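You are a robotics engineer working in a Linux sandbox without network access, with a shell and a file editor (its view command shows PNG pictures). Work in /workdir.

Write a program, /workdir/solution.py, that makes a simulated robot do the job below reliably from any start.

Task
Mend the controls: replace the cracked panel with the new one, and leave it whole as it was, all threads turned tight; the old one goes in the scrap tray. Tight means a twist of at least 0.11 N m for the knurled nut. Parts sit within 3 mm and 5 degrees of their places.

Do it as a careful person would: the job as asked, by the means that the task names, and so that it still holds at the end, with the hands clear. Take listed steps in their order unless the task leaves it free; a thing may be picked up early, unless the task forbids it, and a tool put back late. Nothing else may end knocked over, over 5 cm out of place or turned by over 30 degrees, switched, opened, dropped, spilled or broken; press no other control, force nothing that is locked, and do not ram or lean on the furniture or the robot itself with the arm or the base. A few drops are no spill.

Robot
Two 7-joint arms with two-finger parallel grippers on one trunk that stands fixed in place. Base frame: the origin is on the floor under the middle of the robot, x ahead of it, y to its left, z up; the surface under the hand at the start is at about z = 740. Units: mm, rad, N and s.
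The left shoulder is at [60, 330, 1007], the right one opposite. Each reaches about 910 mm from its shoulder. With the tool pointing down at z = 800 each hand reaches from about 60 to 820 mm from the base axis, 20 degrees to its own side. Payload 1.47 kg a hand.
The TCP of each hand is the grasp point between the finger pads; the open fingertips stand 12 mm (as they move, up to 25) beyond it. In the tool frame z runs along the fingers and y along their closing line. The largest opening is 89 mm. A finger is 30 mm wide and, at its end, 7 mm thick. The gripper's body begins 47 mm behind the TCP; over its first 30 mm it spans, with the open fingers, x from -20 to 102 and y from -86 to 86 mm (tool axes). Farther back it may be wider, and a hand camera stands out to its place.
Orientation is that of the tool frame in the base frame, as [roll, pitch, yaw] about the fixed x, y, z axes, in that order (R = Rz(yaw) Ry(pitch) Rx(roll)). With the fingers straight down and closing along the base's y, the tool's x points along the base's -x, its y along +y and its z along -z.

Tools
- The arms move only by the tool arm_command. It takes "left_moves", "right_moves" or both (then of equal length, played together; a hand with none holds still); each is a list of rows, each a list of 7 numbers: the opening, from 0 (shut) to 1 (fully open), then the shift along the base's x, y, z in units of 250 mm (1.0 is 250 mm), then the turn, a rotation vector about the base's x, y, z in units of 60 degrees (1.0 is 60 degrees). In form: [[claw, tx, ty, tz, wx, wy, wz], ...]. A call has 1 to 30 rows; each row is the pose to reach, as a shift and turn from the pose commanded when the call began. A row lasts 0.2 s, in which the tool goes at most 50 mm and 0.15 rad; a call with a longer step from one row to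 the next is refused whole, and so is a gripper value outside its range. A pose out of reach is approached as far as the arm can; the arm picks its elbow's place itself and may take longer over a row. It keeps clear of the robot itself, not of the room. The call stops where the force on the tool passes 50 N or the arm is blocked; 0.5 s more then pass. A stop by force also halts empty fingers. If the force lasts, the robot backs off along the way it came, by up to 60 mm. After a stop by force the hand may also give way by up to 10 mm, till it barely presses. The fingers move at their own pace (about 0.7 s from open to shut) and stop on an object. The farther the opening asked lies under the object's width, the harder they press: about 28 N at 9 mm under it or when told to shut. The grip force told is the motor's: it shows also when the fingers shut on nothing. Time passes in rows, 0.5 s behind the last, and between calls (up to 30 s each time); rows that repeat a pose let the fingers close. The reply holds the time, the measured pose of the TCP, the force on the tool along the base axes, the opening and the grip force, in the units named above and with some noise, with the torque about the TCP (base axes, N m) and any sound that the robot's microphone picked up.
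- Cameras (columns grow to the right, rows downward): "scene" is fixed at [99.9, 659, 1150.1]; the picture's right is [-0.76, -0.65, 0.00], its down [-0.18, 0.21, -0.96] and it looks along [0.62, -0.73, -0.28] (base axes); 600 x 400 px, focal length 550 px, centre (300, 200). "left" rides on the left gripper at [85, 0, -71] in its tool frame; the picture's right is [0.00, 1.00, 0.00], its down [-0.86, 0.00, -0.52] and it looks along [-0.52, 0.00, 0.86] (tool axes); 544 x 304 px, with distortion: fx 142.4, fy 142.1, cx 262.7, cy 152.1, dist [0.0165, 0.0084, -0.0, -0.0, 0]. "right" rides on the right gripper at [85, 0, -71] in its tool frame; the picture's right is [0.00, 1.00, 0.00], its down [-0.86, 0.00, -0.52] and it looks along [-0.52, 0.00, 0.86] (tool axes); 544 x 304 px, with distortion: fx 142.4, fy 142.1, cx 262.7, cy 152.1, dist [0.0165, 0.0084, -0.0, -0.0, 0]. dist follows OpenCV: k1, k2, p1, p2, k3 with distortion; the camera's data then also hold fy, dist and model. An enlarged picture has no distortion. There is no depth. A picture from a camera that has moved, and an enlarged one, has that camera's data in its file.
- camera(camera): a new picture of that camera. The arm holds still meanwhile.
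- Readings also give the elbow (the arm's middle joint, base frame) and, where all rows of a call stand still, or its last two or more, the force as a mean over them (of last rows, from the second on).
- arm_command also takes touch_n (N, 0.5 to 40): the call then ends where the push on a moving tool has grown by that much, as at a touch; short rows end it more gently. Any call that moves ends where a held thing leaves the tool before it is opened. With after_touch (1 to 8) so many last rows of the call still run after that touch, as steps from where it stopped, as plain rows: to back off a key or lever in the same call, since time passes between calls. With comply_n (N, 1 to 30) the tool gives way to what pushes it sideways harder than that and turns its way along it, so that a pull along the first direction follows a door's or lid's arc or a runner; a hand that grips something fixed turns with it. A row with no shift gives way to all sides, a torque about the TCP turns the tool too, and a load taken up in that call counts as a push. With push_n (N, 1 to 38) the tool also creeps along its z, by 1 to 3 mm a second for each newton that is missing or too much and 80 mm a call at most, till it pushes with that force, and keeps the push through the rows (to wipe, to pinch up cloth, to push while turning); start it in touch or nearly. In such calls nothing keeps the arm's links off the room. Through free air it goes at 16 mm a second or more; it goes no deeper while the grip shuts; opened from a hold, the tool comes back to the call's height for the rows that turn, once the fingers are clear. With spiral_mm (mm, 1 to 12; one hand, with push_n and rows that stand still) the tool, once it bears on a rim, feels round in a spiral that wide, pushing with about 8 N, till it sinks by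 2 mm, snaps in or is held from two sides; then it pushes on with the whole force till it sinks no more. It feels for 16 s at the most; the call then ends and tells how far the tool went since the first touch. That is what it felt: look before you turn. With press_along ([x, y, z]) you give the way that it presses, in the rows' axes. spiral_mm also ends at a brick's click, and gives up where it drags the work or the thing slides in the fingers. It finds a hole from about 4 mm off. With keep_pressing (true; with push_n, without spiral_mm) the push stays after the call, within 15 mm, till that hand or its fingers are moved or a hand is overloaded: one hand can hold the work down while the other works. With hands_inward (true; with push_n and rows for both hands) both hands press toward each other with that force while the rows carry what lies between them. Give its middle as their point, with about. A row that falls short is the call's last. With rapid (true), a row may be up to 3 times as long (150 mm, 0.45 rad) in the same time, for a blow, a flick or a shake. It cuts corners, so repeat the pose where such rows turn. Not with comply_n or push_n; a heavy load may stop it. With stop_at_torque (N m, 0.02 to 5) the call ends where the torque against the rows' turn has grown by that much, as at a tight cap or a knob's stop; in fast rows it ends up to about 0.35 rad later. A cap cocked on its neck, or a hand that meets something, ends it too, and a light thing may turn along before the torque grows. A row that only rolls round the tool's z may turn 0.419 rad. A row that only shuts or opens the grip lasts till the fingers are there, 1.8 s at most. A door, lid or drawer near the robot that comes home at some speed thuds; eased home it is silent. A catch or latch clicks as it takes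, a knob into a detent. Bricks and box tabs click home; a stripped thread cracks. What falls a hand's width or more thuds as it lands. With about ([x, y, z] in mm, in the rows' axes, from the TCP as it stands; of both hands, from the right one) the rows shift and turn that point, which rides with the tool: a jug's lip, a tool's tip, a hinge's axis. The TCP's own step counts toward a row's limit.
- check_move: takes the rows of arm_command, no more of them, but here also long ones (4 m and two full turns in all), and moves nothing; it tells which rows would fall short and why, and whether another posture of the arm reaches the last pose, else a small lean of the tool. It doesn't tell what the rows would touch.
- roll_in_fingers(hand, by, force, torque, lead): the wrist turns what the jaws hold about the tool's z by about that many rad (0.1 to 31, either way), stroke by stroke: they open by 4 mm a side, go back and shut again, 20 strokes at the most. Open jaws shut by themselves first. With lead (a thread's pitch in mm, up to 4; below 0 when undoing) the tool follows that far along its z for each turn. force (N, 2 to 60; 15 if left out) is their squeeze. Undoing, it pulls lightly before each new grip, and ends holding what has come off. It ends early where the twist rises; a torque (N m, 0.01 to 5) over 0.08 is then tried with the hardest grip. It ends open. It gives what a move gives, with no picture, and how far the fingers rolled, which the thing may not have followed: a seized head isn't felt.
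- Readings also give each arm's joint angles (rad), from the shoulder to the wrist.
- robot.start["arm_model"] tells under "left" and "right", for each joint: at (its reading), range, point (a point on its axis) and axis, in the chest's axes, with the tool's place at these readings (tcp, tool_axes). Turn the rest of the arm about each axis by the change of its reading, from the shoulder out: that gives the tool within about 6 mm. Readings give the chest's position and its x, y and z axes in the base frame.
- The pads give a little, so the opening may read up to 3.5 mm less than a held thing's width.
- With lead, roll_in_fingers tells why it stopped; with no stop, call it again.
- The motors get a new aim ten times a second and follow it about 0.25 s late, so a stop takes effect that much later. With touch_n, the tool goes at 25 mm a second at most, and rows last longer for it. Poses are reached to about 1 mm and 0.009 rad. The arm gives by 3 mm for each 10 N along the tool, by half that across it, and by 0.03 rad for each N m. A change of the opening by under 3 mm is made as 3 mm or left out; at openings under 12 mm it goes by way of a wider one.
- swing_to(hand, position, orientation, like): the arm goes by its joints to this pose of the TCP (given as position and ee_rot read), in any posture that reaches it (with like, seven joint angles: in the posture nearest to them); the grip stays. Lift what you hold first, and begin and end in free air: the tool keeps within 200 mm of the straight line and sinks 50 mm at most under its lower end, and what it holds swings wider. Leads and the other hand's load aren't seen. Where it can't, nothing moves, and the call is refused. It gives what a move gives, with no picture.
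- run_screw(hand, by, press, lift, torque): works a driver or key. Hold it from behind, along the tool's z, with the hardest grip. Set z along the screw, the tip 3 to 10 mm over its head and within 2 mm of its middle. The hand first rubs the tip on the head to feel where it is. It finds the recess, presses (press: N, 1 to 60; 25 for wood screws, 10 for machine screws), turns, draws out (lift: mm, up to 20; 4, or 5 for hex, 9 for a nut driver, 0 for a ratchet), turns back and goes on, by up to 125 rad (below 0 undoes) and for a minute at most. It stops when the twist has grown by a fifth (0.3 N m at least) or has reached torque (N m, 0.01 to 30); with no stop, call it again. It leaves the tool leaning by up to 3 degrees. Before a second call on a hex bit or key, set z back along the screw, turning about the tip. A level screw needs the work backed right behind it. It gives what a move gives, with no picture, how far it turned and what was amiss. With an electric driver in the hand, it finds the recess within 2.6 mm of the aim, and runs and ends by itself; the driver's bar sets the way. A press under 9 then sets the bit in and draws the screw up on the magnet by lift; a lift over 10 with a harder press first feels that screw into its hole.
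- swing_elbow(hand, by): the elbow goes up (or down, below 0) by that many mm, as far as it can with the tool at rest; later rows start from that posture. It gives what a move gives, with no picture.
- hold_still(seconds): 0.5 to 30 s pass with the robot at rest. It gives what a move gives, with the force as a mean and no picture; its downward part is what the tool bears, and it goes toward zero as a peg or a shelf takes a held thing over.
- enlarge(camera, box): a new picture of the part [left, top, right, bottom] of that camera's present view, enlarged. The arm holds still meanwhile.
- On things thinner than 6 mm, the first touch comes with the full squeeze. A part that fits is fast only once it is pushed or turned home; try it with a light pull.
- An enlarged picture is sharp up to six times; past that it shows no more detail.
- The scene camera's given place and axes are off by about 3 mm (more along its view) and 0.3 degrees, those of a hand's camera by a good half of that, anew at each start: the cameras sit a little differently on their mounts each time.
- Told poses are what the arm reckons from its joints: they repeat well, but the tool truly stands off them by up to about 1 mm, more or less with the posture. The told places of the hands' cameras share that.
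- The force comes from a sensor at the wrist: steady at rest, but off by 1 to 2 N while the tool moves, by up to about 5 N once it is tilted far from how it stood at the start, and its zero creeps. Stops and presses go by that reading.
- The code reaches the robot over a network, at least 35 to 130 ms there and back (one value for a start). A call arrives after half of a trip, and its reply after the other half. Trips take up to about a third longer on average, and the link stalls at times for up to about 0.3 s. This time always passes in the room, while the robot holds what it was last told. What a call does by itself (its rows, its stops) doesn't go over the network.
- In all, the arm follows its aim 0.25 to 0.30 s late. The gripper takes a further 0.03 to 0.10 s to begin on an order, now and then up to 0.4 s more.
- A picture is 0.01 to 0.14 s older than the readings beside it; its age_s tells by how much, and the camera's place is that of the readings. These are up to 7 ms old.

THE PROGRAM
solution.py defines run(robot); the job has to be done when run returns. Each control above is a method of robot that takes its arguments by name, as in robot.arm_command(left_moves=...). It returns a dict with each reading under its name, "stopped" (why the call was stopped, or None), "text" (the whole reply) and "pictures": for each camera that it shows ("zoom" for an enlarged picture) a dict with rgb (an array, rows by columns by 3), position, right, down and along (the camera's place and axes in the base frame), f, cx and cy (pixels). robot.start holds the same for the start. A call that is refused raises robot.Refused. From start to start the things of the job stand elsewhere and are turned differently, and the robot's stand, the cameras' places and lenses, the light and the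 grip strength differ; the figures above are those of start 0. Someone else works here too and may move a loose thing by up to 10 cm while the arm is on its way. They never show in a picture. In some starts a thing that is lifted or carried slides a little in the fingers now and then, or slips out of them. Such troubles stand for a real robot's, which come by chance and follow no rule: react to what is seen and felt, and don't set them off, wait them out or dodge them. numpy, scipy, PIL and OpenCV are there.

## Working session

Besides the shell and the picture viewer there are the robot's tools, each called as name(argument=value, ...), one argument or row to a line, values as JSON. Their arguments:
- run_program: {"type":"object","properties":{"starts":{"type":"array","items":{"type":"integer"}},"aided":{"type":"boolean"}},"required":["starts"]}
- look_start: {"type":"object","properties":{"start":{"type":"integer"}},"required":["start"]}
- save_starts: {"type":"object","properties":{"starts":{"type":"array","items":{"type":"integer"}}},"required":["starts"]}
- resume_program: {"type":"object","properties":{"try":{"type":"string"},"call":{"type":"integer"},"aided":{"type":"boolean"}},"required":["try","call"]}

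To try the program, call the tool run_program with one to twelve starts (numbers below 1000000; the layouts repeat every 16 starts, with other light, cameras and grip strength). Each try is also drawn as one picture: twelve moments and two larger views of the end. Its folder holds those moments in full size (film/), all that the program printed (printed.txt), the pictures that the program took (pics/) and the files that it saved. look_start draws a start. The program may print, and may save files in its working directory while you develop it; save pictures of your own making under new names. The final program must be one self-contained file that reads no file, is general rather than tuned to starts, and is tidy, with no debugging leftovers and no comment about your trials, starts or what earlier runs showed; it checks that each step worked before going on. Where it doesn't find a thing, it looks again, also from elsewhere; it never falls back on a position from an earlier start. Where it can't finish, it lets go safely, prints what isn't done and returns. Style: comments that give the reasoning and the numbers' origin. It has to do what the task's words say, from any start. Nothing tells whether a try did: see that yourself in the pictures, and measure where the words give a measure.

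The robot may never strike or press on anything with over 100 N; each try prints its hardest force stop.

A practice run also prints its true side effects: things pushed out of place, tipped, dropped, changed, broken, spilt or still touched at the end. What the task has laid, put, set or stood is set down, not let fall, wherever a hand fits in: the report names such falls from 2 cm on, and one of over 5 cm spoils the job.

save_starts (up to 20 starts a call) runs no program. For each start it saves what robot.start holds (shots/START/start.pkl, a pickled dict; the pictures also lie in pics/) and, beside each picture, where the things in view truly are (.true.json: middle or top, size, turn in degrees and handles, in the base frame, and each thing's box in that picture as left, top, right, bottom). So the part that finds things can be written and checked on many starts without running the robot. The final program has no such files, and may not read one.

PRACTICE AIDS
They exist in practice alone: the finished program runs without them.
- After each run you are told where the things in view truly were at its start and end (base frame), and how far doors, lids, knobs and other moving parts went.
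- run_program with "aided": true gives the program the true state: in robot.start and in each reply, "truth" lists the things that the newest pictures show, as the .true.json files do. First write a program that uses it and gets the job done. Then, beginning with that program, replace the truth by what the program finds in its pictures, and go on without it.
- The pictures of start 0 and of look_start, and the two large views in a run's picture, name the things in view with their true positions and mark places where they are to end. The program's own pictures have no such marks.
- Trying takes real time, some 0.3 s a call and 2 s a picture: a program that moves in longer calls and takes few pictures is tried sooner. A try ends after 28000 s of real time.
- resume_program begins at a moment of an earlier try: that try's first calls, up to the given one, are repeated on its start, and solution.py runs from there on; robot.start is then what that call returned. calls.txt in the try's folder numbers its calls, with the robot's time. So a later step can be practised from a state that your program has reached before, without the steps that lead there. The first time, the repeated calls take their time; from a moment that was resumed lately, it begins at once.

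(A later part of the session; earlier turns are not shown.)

run_program(
  starts=[3012,3013,3014,3015,3016,3017,3018,3019,3020,3021,3022,3023],
)

```text
start 3012: the program ran to its end; ended at 1981 s after 507 calls; force stops 0; side effects: none; picture: runs/042_start3012/film.png
truly, at the start (base frame, mm): new panel middle [604.0, -27.0, 754.0], turned -13.0 degrees; knurled nut middle [621.0, 200.0, 791.0], turned -90.0 degrees; switch tip middle [621.0, 200.0, 806.0], turned -90.0 degrees; knurled nut middle [628.0, 151.0, 791.0], turned -90.0 degrees; black knob middle [628.0, 151.0, 805.0], turned -90.0 degrees; knurled nut middle [637.0, 92.0, 791.0], turned -90.0 degrees; black knob middle [637.0, 92.0, 805.0], turned -90.0 degrees; cracked panel middle [629.0, 145.0, 784.0], turned -82.0 degrees; scrap tray top [693.0, -135.0, 744.0], turned -90.0 degrees; guitar body middle [722.0, 231.0, 774.0], turned -90.0 degrees; panel rest middle [604.0, -27.0, 745.0], turned -13.0 degrees
truly, at the end (base frame, mm): new panel middle [627.0, 144.0, 784.0], turned -81.0 degrees; knurled nut middle [619.0, 200.0, 791.0], turned -121.0 degrees; switch tip middle [620.0, 200.0, 806.0], turned -92.0 degrees; knurled nut middle [626.0, 150.0, 791.0], turned -118.0 degrees; black knob middle [626.0, 150.0, 805.0], turned -99.0 degrees; knurled nut middle [635.0, 91.0, 791.0], turned -112.0 degrees; black knob middle [635.0, 91.0, 805.0], turned -103.0 degrees; cracked panel middle [689.0, -133.0, 748.0], turned 179.0 degrees; scrap tray top [693.0, -135.0, 744.0], turned -90.0 degrees; gold pole piece middle [619.0, 552.0, 759.0], turned -90.0 degrees; silver pole piece middle [619.0, 588.0, 759.0], turned -90.0 degrees
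Once more, as the jaws did not get the nut.
The new panel is on, its nuts are tight, the caps are home and the old panel is in the tray.

start 3013: the program ran to its end; ended at 2070 s after 550 calls; force stops 0; side effects: none; picture: runs/042_start3013/film.png
truly, at the start (base frame, mm): new panel middle [720.0, -21.0, 754.0], turned -11.0 degrees; knurled nut middle [621.0, 201.0, 791.0], turned -90.0 degrees; switch tip middle [621.0, 201.0, 806.0], turned -90.0 degrees; black knob middle [628.0, 151.0, 805.0], turned -90.0 degrees; black knob middle [636.0, 92.0, 805.0], turned -90.0 degrees; cracked panel middle [629.0, 145.0, 784.0], turned -82.0 degrees; scrap tray top [693.0, -135.0, 744.0], turned -90.0 degrees; scrap tray middle [693.0, -135.0, 752.0], turned -90.0 degrees
truly, at the end (base frame, mm): new panel middle [629.0, 145.0, 784.0], turned -81.0 degrees; knurled nut middle [621.0, 201.0, 791.0], turned -120.0 degrees; switch tip middle [621.0, 201.0, 806.0], turned -98.0 degrees; knurled nut middle [628.0, 152.0, 791.0], turned -120.0 degrees; black knob middle [628.0, 152.0, 805.0], turned -104.0 degrees; knurled nut middle [636.0, 92.0, 791.0], turned -118.0 degrees; black knob middle [636.0, 92.0, 805.0], turned -104.0 degrees; cracked panel middle [693.0, -135.0, 748.0], turned -180.0 degrees; scrap tray top [693.0, -135.0, 744.0], turned -90.0 degrees
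Once more, as the nut slipped out of the fingers.
Once more, as the jaws did not get the nut.
The new panel is on, its nuts are tight, the caps are home and the old panel is in the tray.

start 3014: the program ran to its end; ended at 1994 s after 506 calls; force stops 0; side effects: none; picture: runs/042_start3014/film.png
truly, at the start (base frame, mm): new panel middle [487.0, 31.0, 754.0], turned 12.0 degrees; knurled nut middle [521.0, 251.0, 791.0], turned -90.0 degrees; switch tip middle [521.0, 251.0, 806.0], turned -90.0 degrees; knurled nut middle [528.0, 201.0, 791.0], turned -90.0 degrees; black knob middle [528.0, 201.0, 805.0], turned -90.0 degrees; knurled nut middle [536.0, 142.0, 791.0], turned -90.0 degrees; black knob middle [536.0, 142.0, 805.0], turned -90.0 degrees; cracked panel middle [529.0, 195.0, 784.0], turned -82.0 degrees; scrap tray top [593.0, -85.0, 744.0], turned -90.0 degrees; panel rest middle [487.0, 31.0, 745.0], turned 12.0 degrees; scrap tray middle [593.0, -85.0, 752.0], turned -90.0 degrees; guitar body middle [622.0, 282.0, 774.0], turned -90.0 degrees
truly, at the end (base frame, mm): new panel middle [528.0, 189.0, 784.0], turned -80.0 degrees; knurled nut middle [519.0, 244.0, 791.0], turned -121.0 degrees; switch tip middle [519.0, 244.0, 806.0], turned -92.0 degrees; knurled nut middle [527.0, 195.0, 791.0], turned -120.0 degrees; black knob middle [527.0, 195.0, 805.0], turned -97.0 degrees; knurled nut middle [536.0, 136.0, 791.0], turned -119.0 degrees; black knob middle [536.0, 136.0, 805.0], turned -102.0 degrees; cracked panel middle [594.0, -86.0, 748.0], turned -180.0 degrees; scrap tray top [593.0, -85.0, 744.0], turned -90.0 degrees; gold pole piece middle [519.0, 602.0, 759.0], turned -90.0 degrees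; silver pole piece middle [519.0, 638.0, 759.0], turned -90.0 degrees; gold pole piece middle [555.0, 602.0, 759.0], turned -90.0 degrees; silver pole piece middle [555.0, 638.0, 759.0], turned -90.0 degrees; gold pole piece middle [591.0, 602.0, 759.0], turned -90.0 degrees; pole holder middle [573.0, 620.0, 747.0], turned 0.0 degrees; silver pole piece middle [591.0, 638.0, 759.0], turned -90.0 degrees
The new panel is on, its nuts are tight, the caps are home and the old panel is in the tray.

start 3015: the program ran to its end; ended at 2076 s after 522 calls; force stops 0; side effects: none; picture: runs/042_start3015/film.png
truly, at the start (base frame, mm): new panel middle [644.0, -91.0, 754.0], turned 2.0 degrees; knurled nut middle [571.0, 150.0, 791.0], turned -90.0 degrees; switch tip middle [571.0, 150.0, 806.0], turned -90.0 degrees; knurled nut middle [578.0, 101.0, 791.0], turned -90.0 degrees; black knob middle [578.0, 101.0, 805.0], turned -90.0 degrees; knurled nut middle [587.0, 42.0, 791.0], turned -90.0 degrees; black knob middle [587.0, 42.0, 805.0], turned -90.0 degrees; cracked panel middle [579.0, 95.0, 784.0], turned -82.0 degrees; scrap tray top [643.0, -185.0, 744.0], turned -90.0 degrees; panel rest middle [644.0, -91.0, 745.0], turned 2.0 degrees; scrap tray middle [643.0, -185.0, 752.0], turned -90.0 degrees; guitar body middle [672.0, 181.0, 774.0], turned -90.0 degrees; gold pole piece middle [569.0, 502.0, 759.0], turned -90.0 degrees
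truly, at the end (base frame, mm): new panel middle [573.0, 105.0, 784.0], turned -83.0 degrees; knurled nut middle [567.0, 160.0, 791.0], turned -124.0 degrees; switch tip middle [567.0, 160.0, 806.0], turned -92.0 degrees; knurled nut middle [573.0, 111.0, 791.0], turned -122.0 degrees; black knob middle [573.0, 111.0, 805.0], turned -93.0 degrees; knurled nut middle [579.0, 51.0, 791.0], turned -120.0 degrees; black knob middle [579.0, 51.0, 805.0], turned -92.0 degrees; cracked panel middle [640.0, -185.0, 748.0], turned -180.0 degrees; scrap tray top [643.0, -185.0, 744.0], turned -90.0 degrees; gold pole piece middle [569.0, 502.0, 759.0], turned -90.0 degrees; silver pole piece middle [569.0, 538.0, 759.0], turned -90.0 degrees; gold pole piece middle [605.0, 502.0, 759.0], turned -90.0 degrees; silver pole piece middle [605.0, 538.0, 759.0], turned -90.0 degrees; pole holder middle [623.0, 520.0, 747.0], turned 0.0 degrees; gold pole piece middle [641.0, 502.0, 759.0], turned -90.0 degrees
Once more, as the new panel has shifted in the fingers.
Once more, as the jaws did not get the nut.
The new panel is on, its nuts are tight, the caps are home and the old panel is in the tray.

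start 3016: the program ran to its end; ended at 1917 s after 480 calls; force stops 0; side effects: none; picture: runs/042_start3016/film.png
truly, at the start (base frame, mm): new panel middle [655.0, -119.0, 754.0], turned 6.0 degrees; knurled nut middle [571.0, 101.0, 791.0], turned -90.0 degrees; switch tip middle [571.0, 101.0, 806.0], turned -90.0 degrees; knurled nut middle [578.0, 51.0, 791.0], turned -90.0 degrees; black knob middle [578.0, 51.0, 805.0], turned -90.0 degrees; knurled nut middle [587.0, -8.0, 791.0], turned -90.0 degrees; black knob middle [587.0, -8.0, 805.0], turned -90.0 degrees; cracked panel middle [579.0, 45.0, 784.0], turned -82.0 degrees; scrap tray top [643.0, -235.0, 744.0], turned -90.0 degrees; guitar body middle [672.0, 132.0, 774.0], turned -90.0 degrees; gold pole piece middle [569.0, 452.0, 759.0], turned -90.0 degrees; gold pole piece middle [605.0, 452.0, 759.0], turned -90.0 degrees; silver pole piece middle [569.0, 488.0, 759.0], turned -90.0 degrees; gold pole piece middle [641.0, 452.0, 759.0], turned -90.0 degrees; scrap tray middle [643.0, -235.0, 752.0], turned -90.0 degrees; panel rest middle [655.0, -119.0, 745.0], turned 6.0 degrees
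truly, at the end (base frame, mm): new panel middle [578.0, 43.0, 784.0], turned -81.0 degrees; knurled nut middle [570.0, 99.0, 791.0], turned -121.0 degrees; switch tip middle [570.0, 99.0, 806.0], turned -92.0 degrees; knurled nut middle [577.0, 49.0, 791.0], turned -120.0 degrees; black knob middle [577.0, 49.0, 805.0], turned -103.0 degrees; knurled nut middle [586.0, -10.0, 791.0], turned -119.0 degrees; black knob middle [586.0, -10.0, 805.0], turned -103.0 degrees; cracked panel middle [643.0, -235.0, 748.0], turned -180.0 degrees; scrap tray top [643.0, -235.0, 744.0], turned -90.0 degrees; silver pole piece middle [569.0, 488.0, 759.0], turned -90.0 degrees; gold pole piece middle [569.0, 452.0, 759.0], turned -90.0 degrees; silver pole piece middle [605.0, 488.0, 759.0], turned -90.0 degrees; gold pole piece middle [605.0, 452.0, 759.0], turned -90.0 degrees; pole holder middle [623.0, 470.0, 747.0], turned 0.0 degrees; silver pole piece middle [641.0, 488.0, 759.0], turned -90.0 degrees; gold pole piece middle [641.0, 452.0, 759.0], turned -90.0 degrees
The new panel is on, its nuts are tight, the caps are home and the old panel is in the tray.

start 3017: the program ran to its end; ended at 2252 s after 644 calls; force stops 0; side effects: none; picture: runs/042_start3017/film.png
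truly, at the start (base frame, mm): new panel middle [696.0, -80.0, 754.0], turned 13.0 degrees; knurled nut middle [571.0, 150.0, 791.0], turned -90.0 degrees; switch tip middle [571.0, 150.0, 806.0], turned -90.0 degrees; knurled nut middle [578.0, 101.0, 791.0], turned -90.0 degrees; black knob middle [578.0, 101.0, 805.0], turned -90.0 degrees; knurled nut middle [587.0, 42.0, 791.0], turned -90.0 degrees; black knob middle [587.0, 42.0, 805.0], turned -90.0 degrees; cracked panel middle [579.0, 95.0, 784.0], turned -82.0 degrees; scrap tray top [643.0, -185.0, 744.0], turned -90.0 degrees; guitar body middle [672.0, 181.0, 774.0], turned -90.0 degrees; scrap tray middle [643.0, -185.0, 752.0], turned -90.0 degrees; panel rest middle [696.0, -80.0, 745.0], turned 13.0 degrees; gold pole piece middle [569.0, 502.0, 759.0], turned -90.0 degrees; gold pole piece middle [605.0, 502.0, 759.0], turned -90.0 degrees; gold pole piece middle [641.0, 502.0, 759.0], turned -90.0 degrees; gold pole piece middle [677.0, 502.0, 759.0], turned -90.0 degrees
truly, at the end (base frame, mm): new panel middle [580.0, 93.0, 784.0], turned -81.0 degrees; knurled nut middle [572.0, 148.0, 791.0], turned -121.0 degrees; switch tip middle [572.0, 148.0, 806.0], turned -93.0 degrees; knurled nut middle [579.0, 99.0, 791.0], turned -120.0 degrees; black knob middle [579.0, 99.0, 805.0], turned -103.0 degrees; knurled nut middle [588.0, 39.0, 791.0], turned -119.0 degrees; black knob middle [588.0, 39.0, 805.0], turned -104.0 degrees; cracked panel middle [643.0, -187.0, 748.0], turned -180.0 degrees; scrap tray top [643.0, -188.0, 744.0], turned -90.0 degrees; gold pole piece middle [569.0, 502.0, 759.0], turned -90.0 degrees; silver pole piece middle [569.0, 538.0, 759.0], turned -90.0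 degrees; pole holder middle [623.0, 520.0, 747.0], turned 0.0 degrees; gold pole piece middle [641.0, 502.0, 759.0], turned -90.0 degrees
Once more, as the cracked panel slipped out of the fingers.
Once more, as the fingers met something on their way to the cracked panel.
Once more, as the cracked panel first had to be slid into the open.
Once more, as the jaws did not get the cracked panel.
Once more, as the cracked panel first had to be slid into the open.
Once more, as the fingers met something on their way to the cracked panel.
Once more, as the cracked panel first had to be slid into the open.
The new panel is on, its nuts are tight, the caps are home and the old panel is in the tray.

start 3018: the program ran to its end; ended at 1883 s after 478 calls; force stops 0; side effects: none; picture: runs/042_start3018/film.png
truly, at the start (base frame, mm): new panel middle [605.0, -66.0, 754.0], turned 0.0 degrees; knurled nut middle [521.0, 150.0, 791.0], turned -90.0 degrees; switch tip middle [521.0, 150.0, 806.0], turned -90.0 degrees; black knob middle [528.0, 101.0, 805.0], turned -90.0 degrees; black knob middle [537.0, 42.0, 805.0], turned -90.0 degrees; cracked panel middle [529.0, 95.0, 784.0], turned -82.0 degrees; scrap tray top [593.0, -185.0, 744.0], turned -90.0 degrees; guitar body middle [622.0, 181.0, 774.0], turned -90.0 degrees; gold pole piece middle [519.0, 502.0, 759.0], turned -90.0 degrees; panel rest middle [605.0, -66.0, 745.0], turned 0.0 degrees; scrap tray middle [593.0, -185.0, 752.0], turned -90.0 degrees; gold pole piece middle [555.0, 502.0, 759.0], turned -90.0 degrees; silver pole piece middle [519.0, 538.0, 759.0], turned -90.0 degrees
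truly, at the end (base frame, mm): new panel middle [527.0, 98.0, 784.0], turned -82.0 degrees; knurled nut middle [520.0, 153.0, 791.0], turned -122.0 degrees; switch tip middle [520.0, 153.0, 806.0], turned -92.0 degrees; knurled nut middle [526.0, 104.0, 791.0], turned -120.0 degrees; black knob middle [526.0, 104.0, 805.0], turned -104.0 degrees; knurled nut middle [534.0, 44.0, 791.0], turned -119.0 degrees; black knob middle [534.0, 44.0, 805.0], turned -98.0 degrees; cracked panel middle [593.0, -185.0, 748.0], turned 180.0 degrees; scrap tray top [593.0, -185.0, 744.0], turned -90.0 degrees; pole holder middle [573.0, 520.0, 747.0], turned 0.0 degrees; gold pole piece middle [627.0, 502.0, 759.0], turned -90.0 degrees
The new panel is on, its nuts are tight, the caps are home and the old panel is in the tray.

start 3019: the program ran to its end; ended at 1932 s after 472 calls; force stops 0; side effects: none; picture: runs/042_start3019/film.png
truly, at the start (base frame, mm): new panel middle [677.0, -82.0, 754.0], turned 0.0 degrees; knurled nut middle [571.0, 150.0, 791.0], turned -90.0 degrees; switch tip middle [571.0, 150.0, 806.0], turned -90.0 degrees; knurled nut middle [578.0, 101.0, 791.0], turned -90.0 degrees; black knob middle [578.0, 101.0, 805.0], turned -90.0 degrees; knurled nut middle [587.0, 42.0, 791.0], turned -90.0 degrees; black knob middle [587.0, 42.0, 805.0], turned -90.0 degrees; cracked panel middle [579.0, 95.0, 784.0], turned -82.0 degrees; scrap tray top [643.0, -185.0, 744.0], turned -90.0 degrees; gold pole piece middle [569.0, 502.0, 759.0], turned -90.0 degrees; guitar body middle [672.0, 181.0, 774.0], turned -90.0 degrees; gold pole piece middle [605.0, 502.0, 759.0], turned -90.0 degrees; silver pole piece middle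 [569.0, 538.0, 759.0], turned -90.0 degrees; gold pole piece middle [641.0, 502.0, 759.0], turned -90.0 degrees; silver pole piece middle [605.0, 538.0, 759.0], turned -90.0 degrees; pole holder middle [623.0, 520.0, 747.0], turned 0.0 degrees
truly, at the end (base frame, mm): new panel middle [578.0, 94.0, 784.0], turned -82.0 degrees; knurled nut middle [570.0, 150.0, 791.0], turned -122.0 degrees; switch tip middle [570.0, 150.0, 806.0], turned -91.0 degrees; knurled nut middle [577.0, 101.0, 791.0], turned -121.0 degrees; black knob middle [577.0, 101.0, 805.0], turned -92.0 degrees; knurled nut middle [585.0, 41.0, 791.0], turned -119.0 degrees; black knob middle [585.0, 41.0, 805.0], turned -91.0 degrees; cracked panel middle [640.0, -185.0, 748.0], turned -180.0 degrees; scrap tray top [643.0, -185.0, 744.0], turned -90.0 degrees; gold pole piece middle [569.0, 502.0, 759.0], turned -90.0 degrees; silver pole piece middle [569.0, 538.0, 759.0], turned -90.0 degrees; gold pole piece middle [605.0, 502.0, 759.0], turned -90.0 degrees; silver pole piece middle [605.0, 538.0, 759.0], turned -90.0 degrees; pole holder middle [623.0, 520.0, 747.0], turned 0.0 degrees; gold pole piece middle [641.0, 502.0, 759.0], turned -90.0 degrees
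The new panel is on, its nuts are tight, the caps are home and the old panel is in the tray.

start 3020: the program ran to its end; ended at 1996 s after 520 calls; force stops 0; side effects: none; picture: runs/042_start3020/film.png
truly, at the start (base frame, mm): new panel middle [628.0, -125.0, 754.0], turned -13.0 degrees; knurled nut middle [571.0, 101.0, 791.0], turned -90.0 degrees; switch tip middle [571.0, 101.0, 806.0], turned -90.0 degrees; black knob middle [578.0, 51.0, 805.0], turned -90.0 degrees; knurled nut middle [587.0, -8.0, 791.0], turned -90.0 degrees; black knob middle [587.0, -8.0, 805.0], turned -90.0 degrees; cracked panel middle [579.0, 45.0, 784.0], turned -82.0 degrees; scrap tray top [643.0, -235.0, 744.0], turned -90.0 degrees; panel rest middle [628.0, -125.0, 745.0], turned -13.0 degrees; scrap tray middle [643.0, -235.0, 752.0], turned -90.0 degrees
truly, at the end (base frame, mm): new panel middle [580.0, 44.0, 784.0], turned -81.0 degrees; knurled nut middle [572.0, 100.0, 791.0], turned -122.0 degrees; switch tip middle [572.0, 99.0, 806.0], turned -91.0 degrees; knurled nut middle [579.0, 50.0, 791.0], turned -119.0 degrees; black knob middle [579.0, 50.0, 805.0], turned -91.0 degrees; knurled nut middle [588.0, -9.0, 791.0], turned -119.0 degrees; black knob middle [588.0, -9.0, 805.0], turned -91.0 degrees; cracked panel middle [642.0, -236.0, 748.0], turned -180.0 degrees; scrap tray top [643.0, -235.0, 744.0], turned -90.0 degrees; pole holder middle [623.0, 470.0, 747.0], turned 0.0 degrees; gold pole piece middle [641.0, 452.0, 759.0], turned -90.0 degrees
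Once more, as the new panel has shifted in the fingers.
The new panel is on, its nuts are tight, the caps are home and the old panel is in the tray.

start 3021: the program ran to its end; ended at 1994 s after 509 calls; force stops 0; side effects: none; picture: runs/042_start3021/film.png
truly, at the start (base frame, mm): new panel middle [692.0, -24.0, 754.0], turned -11.0 degrees; knurled nut middle [621.0, 201.0, 791.0], turned -90.0 degrees; switch tip middle [621.0, 201.0, 806.0], turned -90.0 degrees; knurled nut middle [628.0, 151.0, 791.0], turned -90.0 degrees; black knob middle [628.0, 151.0, 805.0], turned -90.0 degrees; knurled nut middle [636.0, 92.0, 791.0], turned -90.0 degrees; black knob middle [636.0, 92.0, 805.0], turned -90.0 degrees; cracked panel middle [629.0, 145.0, 784.0], turned -82.0 degrees; scrap tray top [693.0, -135.0, 744.0], turned -90.0 degrees; gold pole piece middle [619.0, 552.0, 759.0], turned -90.0 degrees; guitar body middle [722.0, 232.0, 774.0], turned -90.0 degrees; gold pole piece middle [655.0, 552.0, 759.0], turned -90.0 degrees; silver pole piece middle [619.0, 588.0, 759.0], turned -90.0 degrees; pole holder middle [673.0, 570.0, 747.0], turned 0.0 degrees; scrap tray middle [693.0, -135.0, 752.0], turned -90.0 degrees
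truly, at the end (base frame, mm): new panel middle [626.0, 149.0, 784.0], turned -82.0 degrees; knurled nut middle [619.0, 204.0, 791.0], turned -122.0 degrees; switch tip middle [619.0, 204.0, 806.0], turned -103.0 degrees; knurled nut middle [625.0, 155.0, 791.0], turned -120.0 degrees; black knob middle [625.0, 155.0, 805.0], turned -104.0 degrees; knurled nut middle [632.0, 95.0, 791.0], turned -121.0 degrees; black knob middle [632.0, 95.0, 805.0], turned -105.0 degrees; cracked panel middle [693.0, -136.0, 748.0], turned 180.0 degrees; scrap tray top [693.0, -135.0, 744.0], turned -90.0 degrees; gold pole piece middle [619.0, 552.0, 759.0], turned -90.0 degrees
The new panel is on, its nuts are tight, the caps are home and the old panel is in the tray.

start 3022: the program ran to its end; ended at 2012 s after 524 calls; force stops 0; side effects: none; picture: runs/042_start3022/film.png
truly, at the start (base frame, mm): new panel middle [551.0, -67.0, 754.0], turned -7.0 degrees; knurled nut middle [521.0, 150.0, 791.0], turned -90.0 degrees; switch tip middle [521.0, 150.0, 806.0], turned -90.0 degrees; knurled nut middle [528.0, 101.0, 791.0], turned -90.0 degrees; black knob middle [528.0, 101.0, 805.0], turned -90.0 degrees; knurled nut middle [537.0, 42.0, 791.0], turned -90.0 degrees; black knob middle [537.0, 42.0, 805.0], turned -90.0 degrees; cracked panel middle [529.0, 95.0, 784.0], turned -82.0 degrees; scrap tray top [593.0, -185.0, 744.0], turned -90.0 degrees; panel rest middle [551.0, -67.0, 745.0], turned -7.0 degrees; scrap tray middle [593.0, -185.0, 752.0], turned -90.0 degrees; guitar body middle [622.0, 181.0, 774.0], turned -90.0 degrees; gold pole piece middle [519.0, 502.0, 759.0], turned -90.0 degrees; gold pole piece middle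 [555.0, 502.0, 759.0], turned -90.0 degrees; gold pole piece middle [591.0, 502.0, 759.0], turned -90.0 degrees; silver pole piece middle [519.0, 538.0, 759.0], turned -90.0 degrees
truly, at the end (base frame, mm): new panel middle [526.0, 105.0, 784.0], turned -84.0 degrees; knurled nut middle [520.0, 160.0, 791.0], turned -123.0 degrees; switch tip middle [520.0, 160.0, 806.0], turned -94.0 degrees; knurled nut middle [525.0, 110.0, 791.0], turned -121.0 degrees; black knob middle [525.0, 110.0, 805.0], turned -91.0 degrees; knurled nut middle [532.0, 50.0, 791.0], turned -121.0 degrees; black knob middle [532.0, 50.0, 805.0], turned -91.0 degrees; cracked panel middle [592.0, -185.0, 748.0], turned -180.0 degrees; scrap tray top [593.0, -185.0, 744.0], turned -90.0 degrees; gold pole piece middle [519.0, 502.0, 759.0], turned -90.0 degrees; silver pole piece middle [519.0, 538.0, 759.0], turned -90.0 degrees; gold pole piece middle [555.0, 502.0, 759.0], turned -90.0 degrees; silver pole piece middle [555.0, 538.0, 759.0], turned -90.0 degrees; pole holder middle [573.0, 520.0, 747.0], turned 0.0 degrees; gold pole piece middle [591.0, 502.0, 759.0], turned -90.0 degrees; silver pole piece middle [591.0, 538.0, 759.0], turned -90.0 degrees
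Once more, as the jaws did not get the nut.
The new panel is on, its nuts are tight, the caps are home and the old panel is in the tray.

start 3023: the program ran to its end; ended at 1911 s after 480 calls; force stops 0; side effects: none; picture: runs/042_start3023/film.png
truly, at the start (base frame, mm): new panel middle [524.0, -140.0, 754.0], turned 5.0 degrees; knurled nut middle [521.0, 101.0, 791.0], turned -90.0 degrees; switch tip middle [521.0, 101.0, 806.0], turned -90.0 degrees; black knob middle [528.0, 51.0, 805.0], turned -90.0 degrees; black knob middle [537.0, -8.0, 805.0], turned -90.0 degrees; cracked panel middle [529.0, 45.0, 784.0], turned -82.0 degrees; scrap tray top [593.0, -235.0, 744.0], turned -90.0 degrees; panel rest middle [524.0, -140.0, 745.0], turned 5.0 degrees; scrap tray middle [593.0, -235.0, 752.0], turned -90.0 degrees; guitar body middle [622.0, 132.0, 774.0], turned -90.0 degrees; gold pole piece middle [519.0, 452.0, 759.0], turned -90.0 degrees; gold pole piece middle [555.0, 452.0, 759.0], turned -90.0 degrees; gold pole piece middle [591.0, 452.0, 759.0], turned -90.0 degrees; silver pole piece middle [519.0, 488.0, 759.0], turned -90.0 degrees; silver pole piece middle [555.0, 488.0, 759.0], turned -90.0 degrees; gold pole piece middle [627.0, 452.0, 759.0], turned -90.0 degrees
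truly, at the end (base frame, mm): new panel middle [524.0, 56.0, 784.0], turned -83.0 degrees; knurled nut middle [518.0, 112.0, 791.0], turned -122.0 degrees; switch tip middle [518.0, 112.0, 806.0], turned -105.0 degrees; knurled nut middle [523.0, 62.0, 791.0], turned -122.0 degrees; black knob middle [523.0, 62.0, 805.0], turned -106.0 degrees; knurled nut middle [530.0, 2.0, 791.0], turned -122.0 degrees; black knob middle [530.0, 2.0, 805.0], turned -106.0 degrees; cracked panel middle [592.0, -235.0, 748.0], turned 180.0 degrees; scrap tray top [593.0, -235.0, 744.0], turned -90.0 degrees; pole holder middle [573.0, 470.0, 747.0], turned 0.0 degrees
The new panel is on, its nuts are tight, the caps are home and the old panel is in the tray.
```

```bash
cd /workdir; python - <<'EOF'
import glob
from PIL import Image
ims=[]
for s in (3005,3006,3013,3017,3020,3023):
    d=glob.glob(f'runs/04[02]_start{s}')[0]
    f=sorted(glob.glob(d+'/pics/*.png'))[-1]
    ims.append(Image.open(f).convert('RGB').resize((480,268)))
M=Image.new('RGB',(1440,536))
for i,m in enumerate(ims): M.paste(m,(480*(i%3),268*(i//3)))
M.save('tmp/ends_042.png')
EOF
grep -n -i -E "start [0-9]|trial|debug|earlier run|note\(|truth|open\(" solution.py
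```

```text
(no output)
```

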